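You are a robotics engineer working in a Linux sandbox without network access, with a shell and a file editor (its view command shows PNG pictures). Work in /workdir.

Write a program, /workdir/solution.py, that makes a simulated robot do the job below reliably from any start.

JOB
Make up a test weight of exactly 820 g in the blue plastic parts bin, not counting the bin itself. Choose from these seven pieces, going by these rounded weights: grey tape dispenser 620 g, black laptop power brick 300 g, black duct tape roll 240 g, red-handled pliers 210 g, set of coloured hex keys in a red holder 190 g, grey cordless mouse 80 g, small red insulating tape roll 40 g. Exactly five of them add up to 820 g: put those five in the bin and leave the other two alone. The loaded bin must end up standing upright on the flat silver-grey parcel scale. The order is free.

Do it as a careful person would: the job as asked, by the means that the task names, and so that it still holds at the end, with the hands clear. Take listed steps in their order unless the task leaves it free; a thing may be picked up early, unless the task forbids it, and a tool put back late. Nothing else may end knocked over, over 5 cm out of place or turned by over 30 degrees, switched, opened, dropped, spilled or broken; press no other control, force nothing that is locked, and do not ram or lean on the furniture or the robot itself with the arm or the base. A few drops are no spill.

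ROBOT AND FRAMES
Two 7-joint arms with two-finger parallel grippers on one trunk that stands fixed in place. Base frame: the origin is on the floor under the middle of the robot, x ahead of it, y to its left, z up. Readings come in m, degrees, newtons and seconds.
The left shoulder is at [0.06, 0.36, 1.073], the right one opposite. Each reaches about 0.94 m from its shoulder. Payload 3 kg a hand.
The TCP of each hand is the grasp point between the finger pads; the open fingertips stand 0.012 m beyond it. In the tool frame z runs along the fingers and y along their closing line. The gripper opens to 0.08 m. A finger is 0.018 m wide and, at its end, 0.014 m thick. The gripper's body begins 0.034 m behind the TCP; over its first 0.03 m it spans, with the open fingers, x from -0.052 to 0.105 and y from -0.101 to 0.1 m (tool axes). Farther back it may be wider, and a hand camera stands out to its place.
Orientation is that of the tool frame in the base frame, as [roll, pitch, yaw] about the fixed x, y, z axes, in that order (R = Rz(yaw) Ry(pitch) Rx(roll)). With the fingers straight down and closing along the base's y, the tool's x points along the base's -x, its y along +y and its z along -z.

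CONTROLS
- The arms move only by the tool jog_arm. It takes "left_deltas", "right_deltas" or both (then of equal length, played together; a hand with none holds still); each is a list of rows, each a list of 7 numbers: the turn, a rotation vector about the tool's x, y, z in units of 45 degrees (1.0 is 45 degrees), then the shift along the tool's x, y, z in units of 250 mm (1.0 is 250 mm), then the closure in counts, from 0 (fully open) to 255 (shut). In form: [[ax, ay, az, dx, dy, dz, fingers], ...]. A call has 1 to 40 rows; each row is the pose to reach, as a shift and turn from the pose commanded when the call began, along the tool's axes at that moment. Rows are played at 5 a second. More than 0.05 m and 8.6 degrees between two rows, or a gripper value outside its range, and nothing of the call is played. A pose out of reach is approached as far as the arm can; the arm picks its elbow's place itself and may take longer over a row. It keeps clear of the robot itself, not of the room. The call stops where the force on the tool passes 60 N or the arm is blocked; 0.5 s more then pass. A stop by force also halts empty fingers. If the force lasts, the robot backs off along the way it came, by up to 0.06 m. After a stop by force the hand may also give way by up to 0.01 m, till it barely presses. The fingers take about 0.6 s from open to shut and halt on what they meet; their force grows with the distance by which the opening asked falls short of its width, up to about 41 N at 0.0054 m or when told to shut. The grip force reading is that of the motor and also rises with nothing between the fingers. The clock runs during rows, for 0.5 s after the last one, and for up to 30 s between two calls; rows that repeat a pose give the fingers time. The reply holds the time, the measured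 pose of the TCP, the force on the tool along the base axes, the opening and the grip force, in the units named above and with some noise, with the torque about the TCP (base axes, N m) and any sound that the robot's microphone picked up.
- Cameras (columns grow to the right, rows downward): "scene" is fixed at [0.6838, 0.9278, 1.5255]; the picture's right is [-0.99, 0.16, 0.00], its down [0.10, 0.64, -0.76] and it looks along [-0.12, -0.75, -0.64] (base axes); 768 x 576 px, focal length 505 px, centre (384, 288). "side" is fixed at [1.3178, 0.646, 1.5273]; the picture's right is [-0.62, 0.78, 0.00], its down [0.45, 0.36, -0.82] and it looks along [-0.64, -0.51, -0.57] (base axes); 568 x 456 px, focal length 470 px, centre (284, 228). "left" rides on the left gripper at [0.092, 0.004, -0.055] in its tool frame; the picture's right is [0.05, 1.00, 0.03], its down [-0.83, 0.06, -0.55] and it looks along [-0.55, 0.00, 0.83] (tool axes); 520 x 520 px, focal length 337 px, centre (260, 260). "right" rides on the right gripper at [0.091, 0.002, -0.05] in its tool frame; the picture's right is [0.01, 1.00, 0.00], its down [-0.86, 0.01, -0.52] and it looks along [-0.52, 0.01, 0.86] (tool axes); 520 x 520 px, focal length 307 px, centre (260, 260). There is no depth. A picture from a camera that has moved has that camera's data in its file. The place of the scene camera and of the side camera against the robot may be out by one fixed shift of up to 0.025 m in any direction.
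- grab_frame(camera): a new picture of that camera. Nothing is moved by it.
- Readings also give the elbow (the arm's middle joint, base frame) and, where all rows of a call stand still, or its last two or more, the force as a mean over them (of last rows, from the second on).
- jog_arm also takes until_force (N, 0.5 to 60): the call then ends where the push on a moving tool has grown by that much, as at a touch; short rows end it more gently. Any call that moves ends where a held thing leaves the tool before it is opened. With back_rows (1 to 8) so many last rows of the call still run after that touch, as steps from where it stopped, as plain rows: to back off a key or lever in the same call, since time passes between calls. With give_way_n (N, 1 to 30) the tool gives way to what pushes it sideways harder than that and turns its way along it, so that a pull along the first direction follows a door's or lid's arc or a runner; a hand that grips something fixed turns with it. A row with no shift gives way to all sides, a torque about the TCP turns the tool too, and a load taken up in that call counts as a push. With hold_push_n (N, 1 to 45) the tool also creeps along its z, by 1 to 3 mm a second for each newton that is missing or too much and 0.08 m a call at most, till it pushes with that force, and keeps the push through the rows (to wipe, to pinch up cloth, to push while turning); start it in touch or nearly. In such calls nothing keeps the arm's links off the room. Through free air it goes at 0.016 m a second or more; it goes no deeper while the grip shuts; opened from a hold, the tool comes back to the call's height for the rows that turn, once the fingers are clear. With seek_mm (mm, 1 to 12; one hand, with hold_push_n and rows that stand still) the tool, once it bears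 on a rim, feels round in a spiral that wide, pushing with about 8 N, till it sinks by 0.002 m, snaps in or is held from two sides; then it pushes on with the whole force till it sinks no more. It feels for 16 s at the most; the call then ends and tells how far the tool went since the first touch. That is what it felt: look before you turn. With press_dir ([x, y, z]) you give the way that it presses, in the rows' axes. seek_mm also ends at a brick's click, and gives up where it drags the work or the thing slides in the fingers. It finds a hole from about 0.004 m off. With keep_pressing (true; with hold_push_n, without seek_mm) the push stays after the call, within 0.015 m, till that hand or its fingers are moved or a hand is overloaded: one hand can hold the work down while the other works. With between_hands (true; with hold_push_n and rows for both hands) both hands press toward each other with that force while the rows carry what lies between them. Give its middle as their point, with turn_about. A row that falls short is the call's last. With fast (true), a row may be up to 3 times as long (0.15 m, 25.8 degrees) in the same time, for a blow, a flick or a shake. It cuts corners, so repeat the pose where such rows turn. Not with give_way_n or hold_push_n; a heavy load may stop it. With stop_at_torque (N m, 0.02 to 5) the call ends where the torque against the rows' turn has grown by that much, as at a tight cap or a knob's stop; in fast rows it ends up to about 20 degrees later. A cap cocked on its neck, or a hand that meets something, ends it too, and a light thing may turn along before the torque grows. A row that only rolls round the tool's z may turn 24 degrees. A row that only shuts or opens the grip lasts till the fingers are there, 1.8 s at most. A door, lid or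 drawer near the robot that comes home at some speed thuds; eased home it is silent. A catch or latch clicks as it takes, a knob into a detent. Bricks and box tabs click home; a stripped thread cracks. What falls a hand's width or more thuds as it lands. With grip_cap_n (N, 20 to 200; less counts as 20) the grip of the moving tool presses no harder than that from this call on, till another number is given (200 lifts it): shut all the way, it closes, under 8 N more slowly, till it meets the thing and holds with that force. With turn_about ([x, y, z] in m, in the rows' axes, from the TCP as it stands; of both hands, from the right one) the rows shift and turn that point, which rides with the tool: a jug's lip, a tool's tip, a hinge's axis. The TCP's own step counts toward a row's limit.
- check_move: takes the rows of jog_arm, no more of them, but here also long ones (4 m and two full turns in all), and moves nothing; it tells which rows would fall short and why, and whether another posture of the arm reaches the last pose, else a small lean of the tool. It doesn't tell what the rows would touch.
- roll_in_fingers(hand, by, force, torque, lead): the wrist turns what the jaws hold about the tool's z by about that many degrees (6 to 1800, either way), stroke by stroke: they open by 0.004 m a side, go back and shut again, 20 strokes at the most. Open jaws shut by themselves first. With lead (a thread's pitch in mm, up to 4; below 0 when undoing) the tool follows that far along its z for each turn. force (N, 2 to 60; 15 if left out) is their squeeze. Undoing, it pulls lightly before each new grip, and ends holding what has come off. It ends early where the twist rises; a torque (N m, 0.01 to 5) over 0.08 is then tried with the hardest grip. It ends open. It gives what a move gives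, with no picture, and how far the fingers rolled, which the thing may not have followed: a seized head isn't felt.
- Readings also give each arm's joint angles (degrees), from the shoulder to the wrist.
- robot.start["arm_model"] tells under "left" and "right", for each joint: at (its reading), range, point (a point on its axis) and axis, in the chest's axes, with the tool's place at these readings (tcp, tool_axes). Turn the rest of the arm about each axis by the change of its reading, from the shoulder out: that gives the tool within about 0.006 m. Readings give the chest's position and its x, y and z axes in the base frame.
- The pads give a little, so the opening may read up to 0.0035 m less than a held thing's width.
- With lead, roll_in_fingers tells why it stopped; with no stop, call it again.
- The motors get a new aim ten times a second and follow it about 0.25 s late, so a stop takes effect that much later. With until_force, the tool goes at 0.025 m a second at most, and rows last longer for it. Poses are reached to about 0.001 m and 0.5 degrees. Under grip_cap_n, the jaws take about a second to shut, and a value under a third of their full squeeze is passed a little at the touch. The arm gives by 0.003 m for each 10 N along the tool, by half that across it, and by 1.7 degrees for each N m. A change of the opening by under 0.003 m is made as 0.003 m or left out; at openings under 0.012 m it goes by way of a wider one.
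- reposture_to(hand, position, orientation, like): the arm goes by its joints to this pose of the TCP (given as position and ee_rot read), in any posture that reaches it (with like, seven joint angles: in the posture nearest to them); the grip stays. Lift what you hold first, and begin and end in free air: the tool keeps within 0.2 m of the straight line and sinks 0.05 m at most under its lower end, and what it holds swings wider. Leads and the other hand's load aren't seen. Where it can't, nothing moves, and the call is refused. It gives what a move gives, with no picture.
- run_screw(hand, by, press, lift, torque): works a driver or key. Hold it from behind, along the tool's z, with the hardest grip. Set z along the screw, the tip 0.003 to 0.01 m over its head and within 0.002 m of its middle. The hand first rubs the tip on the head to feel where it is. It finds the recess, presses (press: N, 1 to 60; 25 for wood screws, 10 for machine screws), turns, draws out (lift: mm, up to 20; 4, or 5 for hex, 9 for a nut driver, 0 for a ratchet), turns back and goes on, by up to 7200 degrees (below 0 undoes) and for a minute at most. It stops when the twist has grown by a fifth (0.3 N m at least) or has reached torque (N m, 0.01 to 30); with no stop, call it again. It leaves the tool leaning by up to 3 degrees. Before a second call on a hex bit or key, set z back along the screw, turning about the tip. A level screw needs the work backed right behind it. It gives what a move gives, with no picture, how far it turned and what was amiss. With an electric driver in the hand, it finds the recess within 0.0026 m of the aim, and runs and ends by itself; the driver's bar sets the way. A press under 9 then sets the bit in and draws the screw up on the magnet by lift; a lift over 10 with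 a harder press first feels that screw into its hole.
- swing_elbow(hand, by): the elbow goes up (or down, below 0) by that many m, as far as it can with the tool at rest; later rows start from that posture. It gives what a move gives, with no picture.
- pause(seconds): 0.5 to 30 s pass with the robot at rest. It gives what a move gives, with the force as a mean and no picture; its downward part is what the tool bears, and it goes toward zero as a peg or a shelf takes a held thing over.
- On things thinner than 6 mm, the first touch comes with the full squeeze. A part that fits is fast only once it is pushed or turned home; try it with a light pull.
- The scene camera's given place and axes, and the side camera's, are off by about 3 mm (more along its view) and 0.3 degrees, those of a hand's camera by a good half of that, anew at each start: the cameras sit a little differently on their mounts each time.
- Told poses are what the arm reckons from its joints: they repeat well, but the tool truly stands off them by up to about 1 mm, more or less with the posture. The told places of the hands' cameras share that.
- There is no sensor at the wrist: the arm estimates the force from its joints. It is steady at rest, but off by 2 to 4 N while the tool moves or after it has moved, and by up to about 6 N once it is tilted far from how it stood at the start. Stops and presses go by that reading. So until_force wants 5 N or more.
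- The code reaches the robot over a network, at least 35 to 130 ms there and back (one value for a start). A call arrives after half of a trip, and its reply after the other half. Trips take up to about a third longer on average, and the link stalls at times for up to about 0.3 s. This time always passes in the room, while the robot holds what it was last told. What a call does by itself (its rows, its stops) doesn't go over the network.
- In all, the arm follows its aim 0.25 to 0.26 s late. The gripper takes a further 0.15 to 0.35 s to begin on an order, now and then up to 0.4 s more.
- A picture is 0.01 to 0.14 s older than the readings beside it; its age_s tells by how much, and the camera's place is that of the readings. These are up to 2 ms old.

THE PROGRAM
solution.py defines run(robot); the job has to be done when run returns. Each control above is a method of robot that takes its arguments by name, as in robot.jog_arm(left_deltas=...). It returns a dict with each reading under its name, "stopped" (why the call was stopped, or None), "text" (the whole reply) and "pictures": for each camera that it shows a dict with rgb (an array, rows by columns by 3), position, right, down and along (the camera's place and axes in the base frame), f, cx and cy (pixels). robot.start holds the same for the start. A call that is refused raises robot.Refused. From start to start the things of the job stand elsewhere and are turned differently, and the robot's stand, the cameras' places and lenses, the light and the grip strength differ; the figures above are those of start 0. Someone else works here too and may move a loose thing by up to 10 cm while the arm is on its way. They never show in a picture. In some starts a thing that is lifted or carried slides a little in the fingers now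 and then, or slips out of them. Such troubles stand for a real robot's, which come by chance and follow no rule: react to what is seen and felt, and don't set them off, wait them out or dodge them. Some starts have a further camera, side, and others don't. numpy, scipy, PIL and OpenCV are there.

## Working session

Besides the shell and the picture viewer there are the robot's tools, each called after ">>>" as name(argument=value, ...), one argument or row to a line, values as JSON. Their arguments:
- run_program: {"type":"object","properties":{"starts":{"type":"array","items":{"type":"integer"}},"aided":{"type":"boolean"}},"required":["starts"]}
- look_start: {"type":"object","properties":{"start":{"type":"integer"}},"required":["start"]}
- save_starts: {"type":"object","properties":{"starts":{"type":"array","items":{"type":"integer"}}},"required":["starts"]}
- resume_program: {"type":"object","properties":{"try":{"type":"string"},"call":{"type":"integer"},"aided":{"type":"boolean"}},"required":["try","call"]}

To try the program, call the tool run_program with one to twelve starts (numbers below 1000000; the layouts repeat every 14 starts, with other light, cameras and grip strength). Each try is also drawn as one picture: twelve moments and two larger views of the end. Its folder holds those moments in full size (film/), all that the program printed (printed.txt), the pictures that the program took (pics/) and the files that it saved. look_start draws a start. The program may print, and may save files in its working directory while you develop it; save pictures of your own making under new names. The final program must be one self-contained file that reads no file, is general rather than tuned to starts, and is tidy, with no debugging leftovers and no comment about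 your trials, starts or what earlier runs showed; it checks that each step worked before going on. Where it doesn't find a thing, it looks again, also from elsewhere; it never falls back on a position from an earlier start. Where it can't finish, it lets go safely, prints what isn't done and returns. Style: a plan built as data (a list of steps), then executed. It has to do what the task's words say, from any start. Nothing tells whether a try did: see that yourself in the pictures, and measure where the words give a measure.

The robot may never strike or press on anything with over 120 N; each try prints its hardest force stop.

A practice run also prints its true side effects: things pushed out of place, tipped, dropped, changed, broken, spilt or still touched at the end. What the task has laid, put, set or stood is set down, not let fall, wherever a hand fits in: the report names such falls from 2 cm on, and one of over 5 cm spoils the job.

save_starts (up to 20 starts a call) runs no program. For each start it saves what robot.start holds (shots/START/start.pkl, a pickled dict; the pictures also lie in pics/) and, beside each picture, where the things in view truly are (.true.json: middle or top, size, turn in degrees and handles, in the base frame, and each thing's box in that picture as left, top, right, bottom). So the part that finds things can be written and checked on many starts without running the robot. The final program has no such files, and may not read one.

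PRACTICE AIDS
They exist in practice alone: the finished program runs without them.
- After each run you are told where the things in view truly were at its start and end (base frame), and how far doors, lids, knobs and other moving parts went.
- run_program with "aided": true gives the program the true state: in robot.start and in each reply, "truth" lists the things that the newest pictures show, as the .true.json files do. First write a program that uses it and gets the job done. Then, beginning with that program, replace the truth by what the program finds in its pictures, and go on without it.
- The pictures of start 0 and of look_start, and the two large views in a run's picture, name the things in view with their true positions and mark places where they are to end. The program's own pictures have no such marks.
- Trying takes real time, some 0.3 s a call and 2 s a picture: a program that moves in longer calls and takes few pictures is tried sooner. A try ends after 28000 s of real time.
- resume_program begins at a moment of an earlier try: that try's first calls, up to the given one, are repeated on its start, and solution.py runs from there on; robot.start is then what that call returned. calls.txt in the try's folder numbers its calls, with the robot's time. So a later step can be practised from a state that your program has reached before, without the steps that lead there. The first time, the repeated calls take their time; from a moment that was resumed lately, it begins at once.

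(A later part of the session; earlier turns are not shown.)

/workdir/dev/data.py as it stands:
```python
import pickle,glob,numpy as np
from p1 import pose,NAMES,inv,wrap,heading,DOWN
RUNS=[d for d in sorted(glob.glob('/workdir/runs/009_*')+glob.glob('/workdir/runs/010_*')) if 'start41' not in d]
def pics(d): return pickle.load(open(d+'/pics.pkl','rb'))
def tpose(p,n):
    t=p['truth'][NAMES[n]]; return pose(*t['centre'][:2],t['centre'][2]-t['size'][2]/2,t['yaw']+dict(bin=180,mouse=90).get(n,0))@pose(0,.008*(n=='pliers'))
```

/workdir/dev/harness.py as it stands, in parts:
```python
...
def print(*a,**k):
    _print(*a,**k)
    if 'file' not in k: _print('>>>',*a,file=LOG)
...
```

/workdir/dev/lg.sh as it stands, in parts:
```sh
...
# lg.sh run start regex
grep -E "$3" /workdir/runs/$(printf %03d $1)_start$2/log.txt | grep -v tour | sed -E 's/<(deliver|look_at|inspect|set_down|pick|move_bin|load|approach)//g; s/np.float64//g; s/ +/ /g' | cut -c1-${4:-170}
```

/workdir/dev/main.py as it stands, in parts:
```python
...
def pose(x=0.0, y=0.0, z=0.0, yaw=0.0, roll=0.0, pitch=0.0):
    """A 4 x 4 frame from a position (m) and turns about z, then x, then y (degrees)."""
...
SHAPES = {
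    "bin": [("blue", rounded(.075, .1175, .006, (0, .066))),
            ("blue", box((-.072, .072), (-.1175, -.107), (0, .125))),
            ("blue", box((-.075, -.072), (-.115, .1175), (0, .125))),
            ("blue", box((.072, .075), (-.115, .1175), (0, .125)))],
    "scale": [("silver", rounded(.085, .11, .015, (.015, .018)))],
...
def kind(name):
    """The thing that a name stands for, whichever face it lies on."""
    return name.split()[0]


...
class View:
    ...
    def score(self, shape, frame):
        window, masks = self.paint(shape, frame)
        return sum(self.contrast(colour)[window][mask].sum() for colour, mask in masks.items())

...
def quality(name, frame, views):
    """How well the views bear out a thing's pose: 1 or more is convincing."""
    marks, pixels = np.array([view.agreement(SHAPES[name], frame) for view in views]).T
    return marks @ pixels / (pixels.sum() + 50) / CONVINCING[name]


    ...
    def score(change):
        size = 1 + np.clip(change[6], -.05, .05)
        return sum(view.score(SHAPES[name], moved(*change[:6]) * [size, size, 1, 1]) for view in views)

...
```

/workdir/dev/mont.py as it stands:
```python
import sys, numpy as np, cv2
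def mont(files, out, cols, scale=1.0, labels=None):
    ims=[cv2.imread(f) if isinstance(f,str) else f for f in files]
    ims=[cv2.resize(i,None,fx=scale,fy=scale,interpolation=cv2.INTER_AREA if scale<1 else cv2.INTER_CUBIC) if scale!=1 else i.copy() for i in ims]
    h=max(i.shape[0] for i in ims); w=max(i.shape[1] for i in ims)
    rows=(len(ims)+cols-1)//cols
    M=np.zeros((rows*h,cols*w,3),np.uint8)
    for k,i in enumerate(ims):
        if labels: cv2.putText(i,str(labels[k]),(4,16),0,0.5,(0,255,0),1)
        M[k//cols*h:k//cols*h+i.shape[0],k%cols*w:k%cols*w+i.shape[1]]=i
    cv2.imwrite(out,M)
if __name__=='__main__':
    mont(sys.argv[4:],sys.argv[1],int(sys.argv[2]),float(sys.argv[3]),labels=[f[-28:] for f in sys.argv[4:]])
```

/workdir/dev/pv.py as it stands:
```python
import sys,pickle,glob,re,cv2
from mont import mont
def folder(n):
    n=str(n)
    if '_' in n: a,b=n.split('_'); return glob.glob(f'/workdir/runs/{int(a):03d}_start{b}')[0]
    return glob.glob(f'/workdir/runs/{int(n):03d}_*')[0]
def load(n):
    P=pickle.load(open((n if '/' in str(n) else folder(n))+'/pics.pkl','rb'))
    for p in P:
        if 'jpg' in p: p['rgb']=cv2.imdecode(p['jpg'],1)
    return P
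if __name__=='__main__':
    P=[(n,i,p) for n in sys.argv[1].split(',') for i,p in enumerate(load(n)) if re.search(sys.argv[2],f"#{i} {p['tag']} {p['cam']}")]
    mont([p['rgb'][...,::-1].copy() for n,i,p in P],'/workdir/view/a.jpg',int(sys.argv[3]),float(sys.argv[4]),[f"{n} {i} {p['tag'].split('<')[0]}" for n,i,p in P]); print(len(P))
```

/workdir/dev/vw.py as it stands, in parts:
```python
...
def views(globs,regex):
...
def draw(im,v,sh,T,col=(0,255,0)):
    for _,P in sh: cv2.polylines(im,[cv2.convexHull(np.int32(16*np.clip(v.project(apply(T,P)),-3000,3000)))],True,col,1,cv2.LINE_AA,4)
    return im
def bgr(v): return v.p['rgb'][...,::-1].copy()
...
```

View /workdir/view/a.jpg

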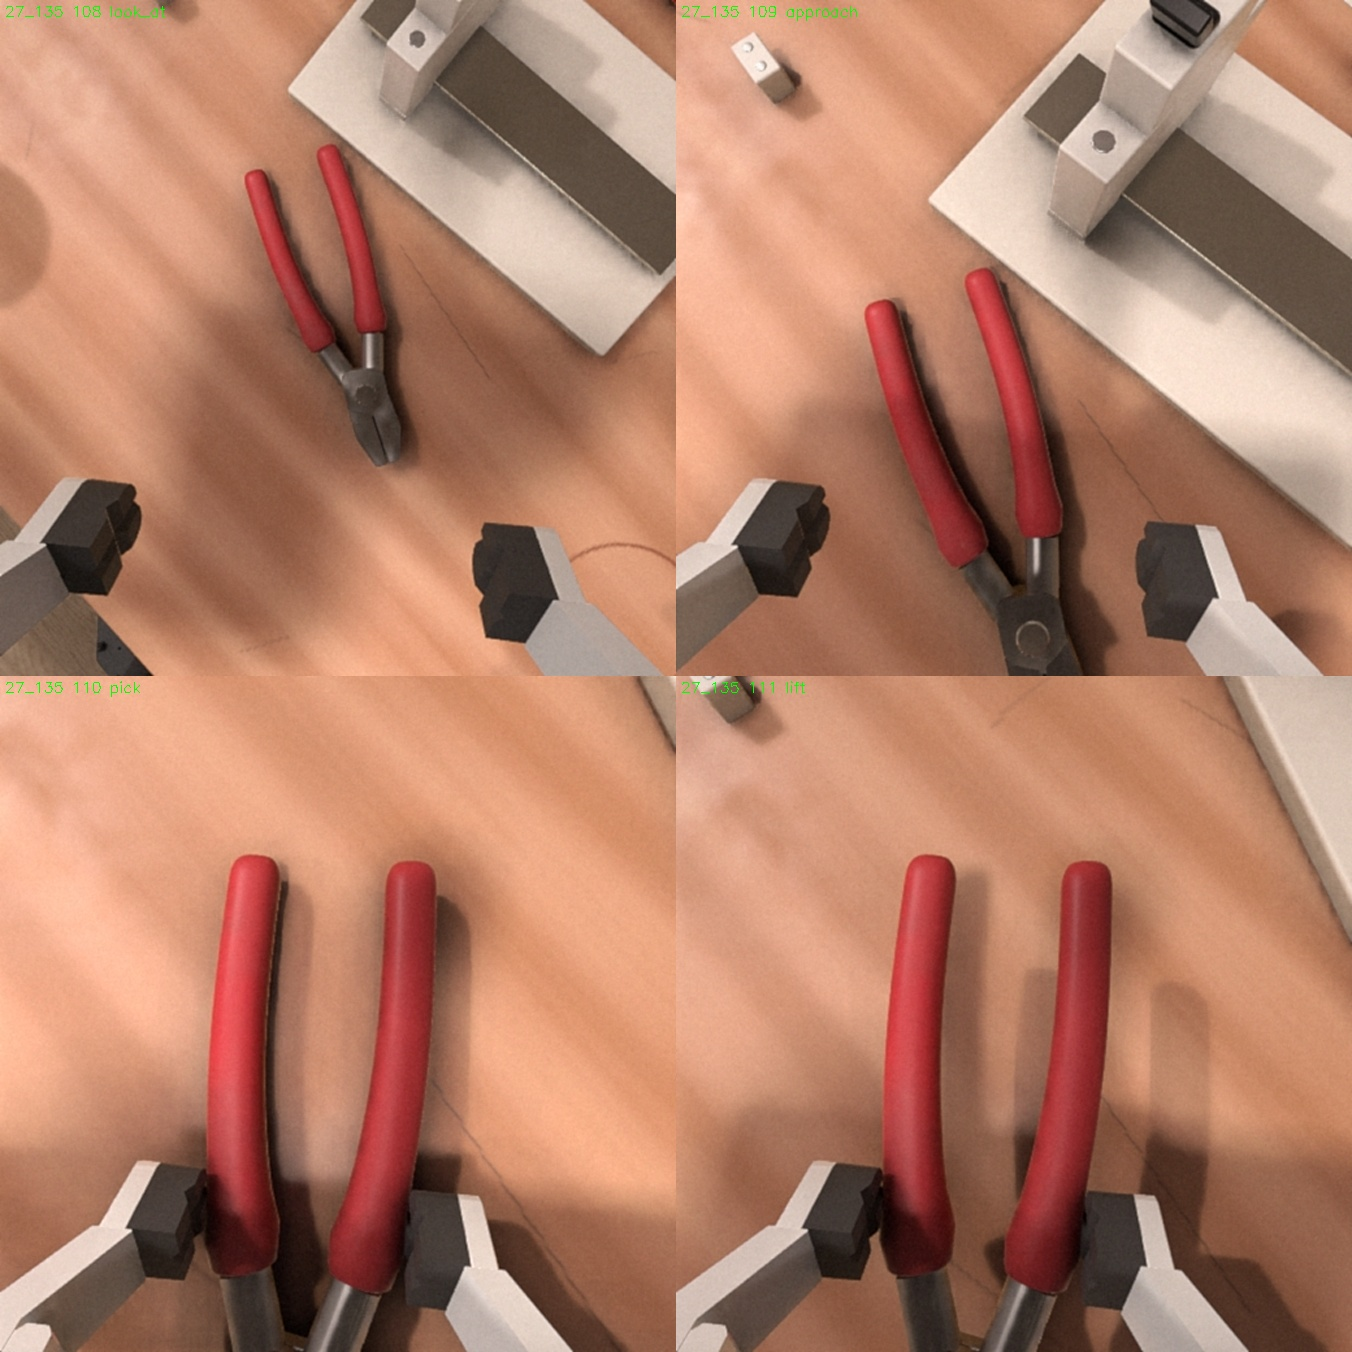

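```bash
cd /workdir/dev; cat vw.py jb.py a5.py; grep -E "brick" ../runs/027_start135/log.txt | grep -v tour | sed -E 's/np.float64//g; s/ +/ /g' | cut -c1-190 | sed -n 1,45p
```

```text
import glob,os,pickle,re,sys
def DBG(*a): pass
exec(open('/workdir/dev/main.py').read()+open('/workdir/dev/job.py').read())
from pv import load,folder; from mont import mont
from data import tpose
np.set_printoptions(precision=3,suppress=True,linewidth=200)
NAMES=dict(bin='parts bin',scale='parcel scale',brick='laptop power brick',keys='hex key set',pliers='pliers',mouse='cordless mouse',tape='insulating tape')
def calib(d,P):
    f=d+'/calib.pkl'
    if not os.path.exists(f):
        C={}; truth={}
        for p in P[:14]: truth.update(p['truth'])
        z0=tpose(dict(truth=truth),'bin')[2,3]
        for c in('left','right'):
            g=[View(p,p['tool'],p['gap']) for p in P[:14] if p['cam']==c]; pal=palette(g)
            for v in g: v.classify(*pal)
            C[c]=pal,camera_offset(g,z0)
        pickle.dump(C,open(f,'wb'))
    return pickle.load(open(f,'rb'))
def views(globs,regex):
    for d in sorted(sum((glob.glob('/workdir/runs/'+g) for g in globs.split(',')),[])):
        if not os.path.exists(d+'/pics.pkl'): continue
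        P=pickle.load(open(d+'/pics.pkl','rb'))
        if not os.path.exists(d+'/calib.pkl'): P=load(d)
        C=calib(d,P)
        for i,p in enumerate(P):
            if re.search(regex,f"#{i} {p['tag']} {p['cam']}"):
                if 'jpg' in p: p['rgb']=cv2.imdecode(p['jpg'],1)
                v=View(p,p['tool'],p['gap']); v.eye+=v.tool[:3,:3]@C[p['cam']][1]; v.classify(*C[p['cam']][0]); v.p=p; v.id=f"{d.split('/')[-1][1:].replace('start','')}#{i}"
                yield v
def cls(v):
    m=v.maps; c=lambda k,col:m[k][...,None]*np.array(col)
    return np.uint8(np.clip(c('red',(0,0,255))+ramp(m['blue'],.5,1)[...,None]*[255,0,0]+c('wood',(0,110,110))+c('grey',(120,120,120))+c('black',(100,-100,100)),0,255)*v.open[...,None])
def draw(im,v,sh,T,col=(0,255,0)):
    for _,P in sh: cv2.polylines(im,[cv2.convexHull(np.int32(16*np.clip(v.project(apply(T,P)),-3000,3000)))],True,col,1,cv2.LINE_AA,4)
    return im
def bgr(v): return v.p['rgb'][...,::-1].copy()
def crop(im,v,T,r=110,s=1.5):
    c=v.project(T[:3,3]); return cv2.resize(cv2.getRectSubPix(im,(2*r,2*r),tuple(map(float,c))),None,fx=s,fy=s)
from vw import *
class R: pass
BY={0:'14_0',1:'14_1',2:'14_2',3:'13_3',4:'14_4',5:'14_5',6:'13_6',7:'13_7',8:'14_8',9:'14_9',10:'11_10',11:'14_11',12:'13_12',13:'12_41'}
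def make(run,fresh=False):
    d=folder(run); r=R(); r.start=pickle.load(open('../shots/0/start.pkl','rb')); job=Job(r); job.loader=job.arms[1]; f=d+'/map.pkl'
    if fresh or not os.path.exists(f):
        V=list(views(d.split('/')[-1],r'^#(\d|1[0-3]) ')); truth={}
        for v in V: truth.update(v.p['truth'])
        job.views={job.arms[0]:V[:7],job.arms[1]:V[7:]}; job.ground=tpose(dict(truth=truth),'bin')[2,3]; job.map_table()
        pickle.dump((job.where,job.ground,job.table,job.clutter,truth),open(f,'wb'))
    job.where,job.ground,job.table,job.clutter,job.truth=pickle.load(open(f,'rb'))
    job.ends=ZONE[job.table][:,1].min(),.88
    return job
from jb import *
for run,p in [('23_121',(.784,.34,-112)),('26_141',(.622,.343,-33)),('25_135',None)]:
    job=make(run,True); job.note('bin',job.bin_grasp('bin').goal)
    job.side=min((1,-1),key=lambda s:job.loading_cost(job.where['bin'],s))
    for n in LOADING_ORDER[:4]: job.note(n,job.slot(n)); job.loaded.append(n)
    if p is None:
        L=open(folder(run)+'/log.txt').read().split('\n'); i=[k for k,l in enumerate(L) if re.search('grasp pliers.*0.045',l)][0]; m=re.search(r'at \[(.*?)\] (\S+)',L[i-1]); p=(*map(float,m[1].split()[:2]),float(m[2]))
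    job.note('pliers',pose(p[0],p[1],job.ground,p[2])); P=PIECES['pliers']
    def show(g): 
        T=job.where['pliers']@g.grip
        return 'cost %.2f x %.3f'%(g.cost,g.grip[0,3]),Rotation.from_matrix((g.grip@DOWN)[:3,:3]).as_euler('ZXY',degrees=True).round(),'open %.3f'%g.opening,'clear',job.space('pliers').clearance(g.arm.bulk(T)),job.space('pliers').clearance(apply(T,finger_points(g.opening)))
    print(run,'chosen',*show(job.piece_grasp('pliers')))
    for q in P.pinches:
        PIECES['pliers']=P._replace(pinches=[q]); print('    ',*show(job.pinches('pliers')[0]))
    PIECES['pliers']=P
 ## survey brick at [0.73 0.467 0.775] 12 err [-0.3 1.3 3.5] -0 1.241
 ## survey brick at [0.731 0.467 0.772] 12 err [0.8 0.8 0.8] 0 1.503
 ## survey brick at [0.731 0.467 0.772] 12 err [0.8 0.6 0.8] -0 1.508
106 t273 r travel<travel<look_at brick [430.2, -429.3, 1148.9] F [0.0, 0.5, -1.1] gap 0.08 0.0 E344 J [-10, -33, -1, 139, -1, 74, -10] 
107 t278 l travel<look_at<inspect brick [750.0, 471.5, 948.5] F [-0.3, 0.4, -1.7] gap 0.08 0.0 E436 J [-20, 46, 17, 67, -11, 83, 8] 
108 pic#35 l look_at<inspect<approach brick true in tool [22.3, -0.6, -163.3] yaw -0 tilt 0 at [0.73, 0.466, 0.785] 12.0
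 ## inspect brick at [0.729 0.466 0.772] 12 err [-1.2 0.4 0.8] -0 1.911
 ## grasp brick 0.308 left [0. 0. 0.015] [-0. 0. 0.] 0.068 (array([ 0.68 , -0.064]), -120)
109 t281 l travel<approach<load brick [728.8, 465.9, 847.1] F [0.3, 0.1, 0.2] gap 0.0678 0.1 E444 J [-24, 40, 17, 97, -15, 46, 12] 
110 pic#36 l approach<load brick true in tool [1.3, 0.1, -62.1] yaw 0 tilt 0 at [0.73, 0.466, 0.785] 12.0
 ## hover brick at [0.729 0.466 0.772] 12 err [-1.3 -0.4 0.8] -0 0.001 1.851 1.877
111 t284 l pick<load brick [729.1, 466.6, 786.7] F [-0.1, -0.2, 0.3] gap 0.0678 0.1 E449 J [-22, 46, 15, 95, -16, 41, 12] 
112 t286 l pick<load brick [729.1, 466.6, 787.1] F [0.2, -0.2, 0.1] gap 0.0518 60.5 E447 J [-22, 46, 15, 95, -17, 40, 12] 
113 pic#37 l pick<load brick true in tool [1.0, 0.2, -2.1] yaw 0 tilt 0 at [0.73, 0.467, 0.785] 12.0
114 t288 l lift<load brick [728.9, 467.0, 816.8] F [0.3, -0.5, -3.0] gap 0.0518 59.7 E449 J [-24, 43, 17, 96, -17, 43, 13] 
115 pic#38 l lift<load brick true in tool [0.1, -0.0, -1.8] yaw 0 tilt 0 at [0.729, 0.467, 0.815] 12.0
116 t294 l travel<deliver<set_down brick [678.2, -64.3, 856.6] F [-0.1, 0.1, -4.1] gap 0.0518 60.4 E265 J [8, 60, 41, 71, -39, 63, -68] 
117 t296 l travel<deliver<set_down brick [680.6, -63.7, 825.4] F [-0.5, 0.2, -3.9] gap 0.0518 60.2 E261 J [9, 62, 40, 70, -40, 61, -68] 
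118 pic#39 l deliver<set_down<load brick true in tool [0.6, -0.4, -1.4] yaw 0 tilt 0 at [0.68, -0.064, 0.824] -120.0
119 t298 l deliver<set_down<load brick [680.3, -64.0, 791.4] F [0.1, -0.6, -2.9] gap 0.0518 60.4 E256 J [10, 66, 38, 68, -41, 59, -68] 
120 t300 l set_down<load brick [680.6, -64.0, 787.2] F [0.1, -0.5, -2.7] gap 0.0518 60.2 E255 J [10, 66, 38, 68, -41, 58, -68] STOP stopped in row 7 (left hand): the force 
121 t302 l set_down<load brick [679.8, -64.6, 787.1] F [-0.2, 0.2, -2.7] gap 0.0518 60.1 E255 J [10, 66, 38, 69, -41, 58, -68] STOP stopped in row 5 (left hand): the force 
122 t303 l let_go<set_down<load brick [679.9, -64.6, 787.1] F [-0.1, 0.4, -0.7] gap 0.064 0.1 E253 J [10, 66, 37, 69, -41, 58, -68] 
123 t305 l let_go<set_down<load brick [679.6, -63.7, 832.3] F [-0.5, 0.1, 0.0] gap 0.064 0.0 E260 J [9, 61, 39, 71, -39, 61, -68] 
124 t306 l travel<travel<look_at brick [679.8, -64.4, 831.7] F [-0.5, -0.2, 0.8] gap 0.064 0.0 E211 J [26, 54, 12, 72, -12, 55, -80] swing_elbow ('left hand out of reach, approached as far a
125 t314 l travel<travel<look_at brick [429.4, 430.4, 1149.7] F [0.0, 0.8, -0.1] gap 0.064 0.1 E361 J [-4, -33, -6, 139, -3, 74, -8] 
126 t319 r travel<look_at<inspect brick [689.6, -46.6, 948.8] F [0.3, 0.9, 0.2] gap 0.08 0.0 E254 J [17, 45, 17, 69, -20, 82, -24] 
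127 pic#40 r look_at<inspect<approach brick true in tool [22.7, -1.1, -163.5] yaw 180 tilt 0 at [0.68, -0.065, 0.785] -120.0
 ## inspect brick at [ 0.679 -0.067 0.772] -120 err [-0.7 -1.8 0.8] -0 1.82
 ## grasp brick 0.0 right [ 0.033 -0. 0.024] [180. 0. 25.] 0.068 None
128 t323 r travel<approach<load brick [663.2, -94.9, 856.4] F [0.7, -0.9, 0.7] gap 0.0678 0.1 E253 J [17, 48, 14, 77, -24, 80, -22] 
129 pic#41 r approach<load brick true in tool [61.4, 0.6, -50.0] yaw -180 tilt 0 at [0.68, -0.065, 0.785] -120.0
 ## hover brick at [ 0.678 -0.069 0.772] -120 err [-1.9 -3.7 0.8] -0 0.002 1.884 1.757
130 t326 r pick<load brick [663.1, -94.7, 795.7] F [-0.6, 0.0, 0.4] gap 0.0678 0.1 E249 J [18, 54, 13, 76, -25, 74, -21] 
131 t328 r pick<load brick [662.9, -94.5, 795.8] F [-1.7, -1.7, 1.1] gap 0.0528 60.0 E249 J [18, 54, 13, 76, -24, 74, -21] 
132 pic#42 r pick<load brick true in tool [-27.2, 1.7, -24.5] yaw 177 tilt 0 at [0.644, -0.124, 0.785] -123.0
133 t330 r lift<put_in<load brick [663.1, -95.1, 825.1] F [-0.1, -1.9, -4.2] gap 0.0528 60.0 E255 J [16, 51, 15, 77, -25, 76, -21] 
134 pic#43 r lift<put_in<load brick true in tool [-27.2, 2.2, -23.6] yaw 177 tilt 0 at [0.644, -0.124, 0.815] -123.0
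135 t334 r travel<deliver<put_in brick [686.5, -459.7, 975.3] F [-0.7, -1.3, -3.0] gap 0.0528 59.3 E393 J [-8, 36, 3, 78, -9, 90, -15] 
136 t335 r travel<deliver<put_in brick [686.9, -459.5, 980.1] F [-0.5, -1.4, -2.6] gap 0.0528 59.6 E393 J [-9, 36, 3, 78, -9, 91, -16] 
137 pic#44 r deliver<put_in<load brick true in tool [-27.7, 1.5, -24.1] yaw 177 tilt 0 at [0.652, -0.465, 0.97] -172.0
138 t338 r deliver<put_in<load brick [687.6, -459.3, 937.4] F [0.7, -0.9, -2.9] gap 0.0525 58.2 E395 J [-9, 38, 3, 80, -9, 86, -15] STOP stopped in row 11 (right hand): the forc
139 t339 r deliver<put_in<load brick [686.7, -459.3, 937.0] F [-0.6, -0.7, -1.4] gap 0.0525 57.9 E396 J [-9, 38, 3, 80, -9, 86, -15] STOP stopped in row 3 (right hand): the force
 ## short brick 0.115
>>> Trying to put the power brick in the bin: the power brick did not go down into the bin.
```

```bash
cd /workdir/dev; python3 pv.py 27_135,27_148 ' pick<' 5 0.62
```

```text
23
```

View /workdir/view/a.jpg

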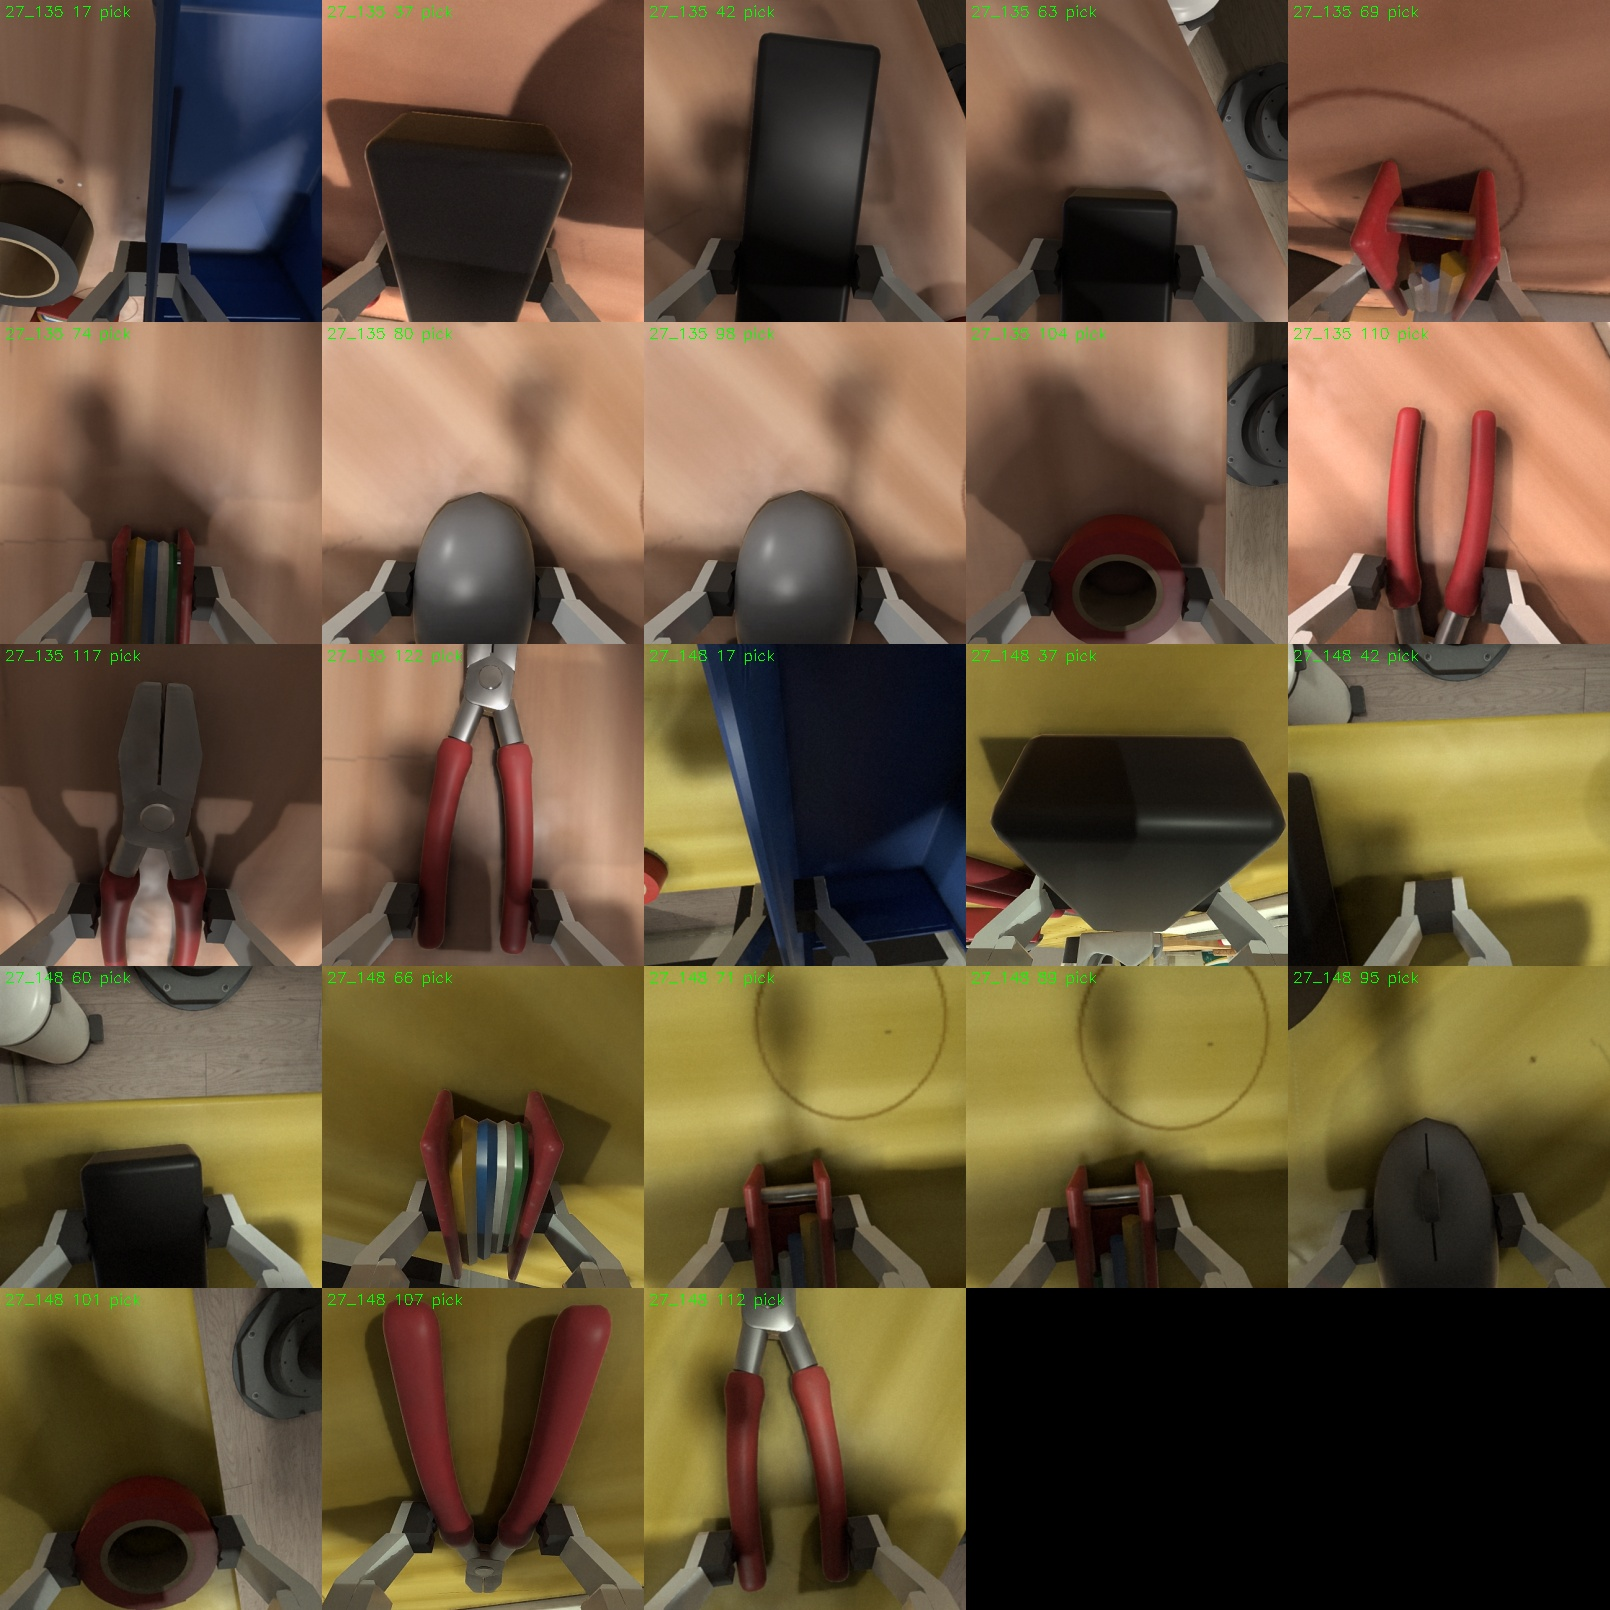

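```bash
cd /workdir/dev; cat data.py | head -30; cat > a6.py <<'E'
from vw import *
from collections import defaultdict
R=defaultdict(list)
for v in views(sys.argv[1],' pick<load'):
    name=' '.join(v.p['tag'].split()[1:]); k=kind(name)
    if v.gap<.01 or name!=k: print('skip',v.id,name,v.gap); continue
    T=tpose(v.p,k)
    xs=np.arange(-.08,.0801,.004)
    s=np.array([v.score(SHAPES[name],T@pose(x)) for x in xs]); b=xs[s.argmax()]
    q0=quality(name,T,[v]); qb=quality(name,T@pose(b),[v]); qs=[quality(name,T@pose(x),[v]) for x in (-.04,-.02,.02,.04)]
    R[k].append((b,q0,qb,*qs,*[s[np.argmin(abs(xs-x))]/s.max() for x in (0,-.04,-.02,.02,.04)]))
    if abs(b)>.006: print(v.id,name,'%.3f q0 %.2f qb %.2f s0 %.2f'%(b,q0,qb,s[20]/s.max()))
for k,r in R.items():
    r=np.array(r); print(k,len(r)); print(np.percentile(r,[0,10,50,90,100],axis=0))
E
time python3 a6.py '02[3-7]*'
```

```text
import pickle,glob,numpy as np
from p1 import pose,NAMES,inv,wrap,heading,DOWN
RUNS=[d for d in sorted(glob.glob('/workdir/runs/009_*')+glob.glob('/workdir/runs/010_*')) if 'start41' not in d]
def pics(d): return pickle.load(open(d+'/pics.pkl','rb'))
def tpose(p,n):
    t=p['truth'][NAMES[n]]; return pose(*t['centre'][:2],t['centre'][2]-t['size'][2]/2,t['yaw']+dict(bin=180,mouse=90).get(n,0))@pose(0,.008*(n=='pliers'))
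23_121#112 pliers -0.008 q0 0.65 qb 0.93 s0 0.43
23_121#132 pliers 0.008 q0 1.54 qb 1.42 s0 0.97
24_129#58 mouse -0.008 q0 0.79 qb 0.83 s0 0.96
24_130#124 pliers 0.008 q0 0.98 qb 1.12 s0 0.83
25_135#175 pliers -0.080 q0 -0.51 qb -0.24 s0 1.73
25_136#53 keys -0.024 q0 1.77 qb 1.35 s0 0.82
25_136#68 mouse 0.008 q0 0.79 qb 0.64 s0 0.75
26_140#63 mouse 0.008 q0 0.75 qb 0.96 s0 0.94
skip 26_141#138 pliers ajar 0.0488
26_141#156 pliers -0.008 q0 0.97 qb 1.22 s0 0.92
26_143#54 mouse -0.012 q0 0.68 qb 0.91 s0 0.96
26_144#52 keys -0.028 q0 1.56 qb 1.69 s0 0.99
27_121#109 pliers -0.028 q0 0.34 qb 0.71 s0 -2.96
27_121#127 pliers -0.016 q0 0.79 qb 0.89 s0 -0.46
27_121#146 pliers -0.068 q0 -0.39 qb -0.10 s0 3.22
27_121#165 pliers 0.080 q0 -0.32 qb 0.15 s0 4.77
27_148#37 brick -0.012 q0 0.76 qb 0.74 s0 0.69
skip 27_148#42 brick 0.0
27_149#71 pliers -0.076 q0 0.34 qb 0.31 s0 19.20
27_150#59 mouse 0.008 q0 0.67 qb 0.89 s0 0.95
27_151#48 keys 0.008 q0 0.74 qb 0.74 s0 0.96
27_151#138 mouse 0.012 q0 -0.04 qb 0.39 s0 0.81
brick 84
[[-0.012  0.497  0.431 -0.25  -0.159 -0.065 -0.283  0.694 -2.072 -0.616 -0.212 -1.052]
 [-0.004  1.022  1.096  0.064  0.253  0.074  0.051  0.952 -0.618  0.06   0.055 -0.534]
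 [ 0.     1.553  1.624  0.575  0.628  0.538  0.512  1.     0.242  0.559  0.54   0.218]
 [ 0.     1.832  1.832  0.861  0.978  0.959  0.763  1.     0.397  0.681  0.635  0.36 ]
 [ 0.004  1.969  1.969  1.311  1.372  1.31   1.175  1.     0.713  0.835  0.777  0.583]]
keys 87
[[ -0.028   0.445   0.459  -0.641  -0.258  -0.052  -0.612   0.818  -9.011  -4.914  -6.17  -20.567]
 [ -0.004   0.892   0.898   0.3     0.265   0.207  -0.045   0.955  -2.157  -0.667  -1.079  -4.214]
 [  0.      1.333   1.348   0.796   0.92    0.653   0.519   1.      0.169   0.483   0.299  -0.107]
 [  0.      1.604   1.604   1.494   1.573   1.487   1.856   1.      0.424   0.813   0.546   0.282]
 [  0.008   1.782   1.782   2.062   2.008   2.18    2.29    1.93   41.521  18.675   4.654   5.188]]
mouse 80
[[-0.012 -0.035  0.391 -0.165 -0.228 -0.161 -0.284  0.746 -4.237 -1.65  -1.686 -4.894]
 [-0.004  0.77   0.817 -0.019 -0.034 -0.111 -0.12   0.94  -2.08  -0.169 -0.347 -2.56 ]
 [ 0.     1.087  1.117  0.14   0.281  0.226  0.101  1.     0.183  0.555  0.481 -0.151]
 [ 0.004  1.307  1.432  0.282  0.528  0.389  0.231  1.     0.465  0.69   0.677  0.454]
 [ 0.012  1.518  1.654  0.49   0.845  0.473  0.513  1.     0.57   0.916  0.759  0.542]]
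tape 46
[[-0.004  0.879  1.26  -0.588 -0.802 -0.824 -0.423  0.472 -1.865 -1.415 -1.394 -2.502]
 [-0.004  1.235  1.388 -0.206 -0.332 -0.713 -0.272  0.792 -1.519 -1.132 -0.853 -1.517]
 [ 0.     1.472  1.505 -0.04  -0.081 -0.062 -0.066  1.    -1.149 -0.709 -0.518 -0.568]
 [ 0.     1.751  1.751  0.086  0.182  0.164  0.147  1.    -0.262 -0.173 -0.125 -0.24 ]
 [ 0.004  1.936  1.936  0.128  0.402  0.295  0.359  1.    -0.123 -0.095 -0.012 -0.037]]
pliers 96
[[ -0.08   -0.507  -0.236  -0.623  -0.491  -0.421  -0.444  -2.965  -4.678  -0.553 -20.425 -25.79 ]
 [ -0.004   0.948   0.962   0.319   0.65    0.66    0.256   0.926  -0.133   0.275   0.431  -0.17 ]
 [  0.      1.395   1.41    0.561   0.954   1.099   0.698   1.      0.131   0.533   0.551   0.215]
 [  0.004   1.6     1.611   0.685   1.181   1.264   0.881   1.      0.397   0.71    0.731   0.468]
 [  0.08    1.791   1.791   0.779   1.326   1.588   1.506  19.195  14.852  16.224  22.118  30.327]]
real	1m34.155s
user	1m27.386s
sys	0m1.582s
```

```bash
cd /workdir/dev; cat > a7.py <<'E'
from vw import *
L=sys.argv[1].split(); ims=[];lab=[]
for l in L:
    r,i=l.split('#'); a,b=r.split('_')
    for v in views(f'0{a}_start{b}',f'^#{i} '):
        name=v.p['tag'].split()[1]; ims.append(draw(bgr(v),v,SHAPES[name],tpose(v.p,name))); lab.append(v.id)
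mont(ims,'/workdir/view/a.jpg',4,.75,lab)
E
python3 a7.py '25_135#175 25_136#53 26_144#52 27_121#109 27_121#127 27_121#146 27_121#165 27_149#71 27_151#138 26_143#54 23_121#112 27_148#37'; cat ../runs/027_start121/printed.txt ../runs/027_start149/printed.txt; grep -E "## (grasp|hover|inspect|survey|propped) pliers|>>>|pick<load pliers" ../runs/027_start121/log.txt | sed -E 's/np.float64//g; s/ +/ /g' | cut -c1-170
```

```text
Trying to put the hex keys in the bin: it slipped out of the fingers.
Trying to put the insulating tape in the bin: it slipped out of the fingers.
Trying to put the pliers in the bin: it slipped out of the fingers.
Trying to put the pliers in the bin: it slipped out of the fingers.
Trying to put the pliers in the bin: it slipped out of the fingers.
The bin stands on the scale with the five pieces in it.
The bin stands on the scale with the five pieces in it.
 ## survey pliers at [0.782 0.339 0.774] -113 err [-0.8 2.1 2.5] 0 1.343
 ## survey pliers at [0.783 0.338 0.772] -113 err [0.2 1.5 0.8] -0 1.506
 ## survey pliers at [0.782 0.338 0.772] -113 err [-0. 0.8 0.8] -0 1.495
>>> Trying to put the hex keys in the bin: it slipped out of the fingers.
 ## survey pliers at [0.783 0.34 0.772] -113 err [0.7 2.7 0.8] -0 1.514
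>>> Trying to put the insulating tape in the bin: it slipped out of the fingers.
 ## survey pliers at [0.782 0.338 0.772] -113 err [0.1 1. 0.8] -0 1.497
 ## inspect pliers at [0.784 0.34 0.772] -112 err [1.4 2.7 0.8] 1 1.778
 ## grasp pliers 1.26 left [-0.005 0. 0.018] [156. 0. -28.] 0.074 (array([ 0.68 , -0.064]), 90)
 ## hover pliers at [0.783 0.338 0.772] -112 err [0.6 0.8 0.8] 1 0.002 1.556 1.542
345 t761 l pick<load pliers [785.2, 344.1, 789.4] F [-2.7, -1.8, 0.6] gap 0.0739 0.2 E344 J [4, 48, -2, 94, -47, 26, 87] 
346 t763 l pick<load pliers [785.2, 344.2, 789.5] F [-2.1, -2.4, 0.8] gap 0.0482 28.8 E344 J [4, 48, -2, 94, -46, 26, 86] 
347 pic#109 l pick<load pliers true in tool [-2.2, 7.8, -10.8] yaw -180 tilt 1 at [0.782, 0.352, 0.779] -136.0
>>> Trying to put the pliers in the bin: it slipped out of the fingers.
 ## survey pliers at [0.79 0.349 0.772] -136 err [1. 2.5 0.8] -0 1.486
 ## propped pliers at [0.79 0.349 0.772] -136 err [1. 2.5 0.8] -0 1.486 0.0
 ## inspect pliers at [0.79 0.348 0.772] -136 err [1. 1.8 0.8] 0 1.809
 ## grasp pliers 0.712 left [-0.005 0. 0.017] [168. 0. -22.] 0.067 (array([ 0.68 , -0.064]), 90)
 ## hover pliers at [0.789 0.347 0.772] -135 err [0.3 1.1 0.8] 1 0.002 1.614 1.6
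397 t874 l pick<load pliers [792.7, 351.8, 788.8] F [-2.4, -2.9, 1.8] gap 0.0667 0.0 E366 J [-2, 49, 3, 93, -37, 23, 64] 
398 t876 l pick<load pliers [792.5, 352.1, 788.8] F [-2.3, -3.2, 1.3] gap 0.0541 29.0 E367 J [-2, 49, 3, 93, -37, 23, 64] 
399 pic#127 l pick<load pliers true in tool [-11.7, 4.1, -5.9] yaw -169 tilt 1 at [0.783, 0.351, 0.779] -137.0
>>> Trying to put the pliers in the bin: it slipped out of the fingers.
 ## survey pliers at [0.735 0.226 0.772] 131 err [12.7 9.9 0.8] -1 1.536
 ## inspect pliers at [0.734 0.225 0.772] 132 err [12.4 9.6 0.8] -0 1.835
 ## grasp pliers 0.393 left [-0.005 0. 0.015] [180. 0. 0.] 0.062 (array([ 0.68 , -0.064]), 90)
 ## hover pliers at [0.734 0.226 0.772] 132 err [11.7 10.4 0.8] -0 0.001 1.773 1.736
445 t977 l pick<load pliers [737.4, 221.3, 786.2] F [0.3, -2.4, 0.7] gap 0.062 0.1 E344 J [-1, 49, 14, 91, -16, 43, -28] 
446 t979 l pick<load pliers [737.8, 221.9, 786.1] F [0.2, -3.2, 0.2] gap 0.0502 29.0 E344 J [-1, 49, 14, 91, -16, 43, -28] 
447 pic#146 l pick<load pliers true in tool [-5.8, -7.9, -7.1] yaw -180 tilt 179 at [0.728, 0.221, 0.779] 132.0
>>> Trying to put the pliers in the bin: it slipped out of the fingers.
 ## survey pliers at [ 0.686 -0.032 0.772] 94 err [14.9 0.6 0.8] 0 1.46
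 ## inspect pliers at [ 0.685 -0.031 0.772] 94 err [13.7 2. 0.8] -0 1.768
 ## grasp pliers 0.076 right [-0.066 0. 0.016] [ -0. 0. -20.] 0.07 None
 ## hover pliers at [ 0.685 -0.028 0.772] 94 err [14. 5. 0.8] -0 0.003 1.507 1.618
495 t1081 r pick<load pliers [689.4, -96.6, 787.6] F [0.9, 0.1, -0.1] gap 0.07 0.0 E329 J [0, 47, 22, 99, 7, 32, -85] 
496 t1083 r pick<load pliers [689.3, -96.8, 787.7] F [0.9, 0.2, -0.2] gap 0.0545 29.0 E329 J [0, 47, 22, 99, 7, 32, -85] 
497 pic#165 r pick<load pliers true in tool [58.4, 7.1, -30.7] yaw -1 tilt 179 at [0.678, -0.032, 0.779] 93.0
>>> The bin stands on the scale with the five pieces in it.
```

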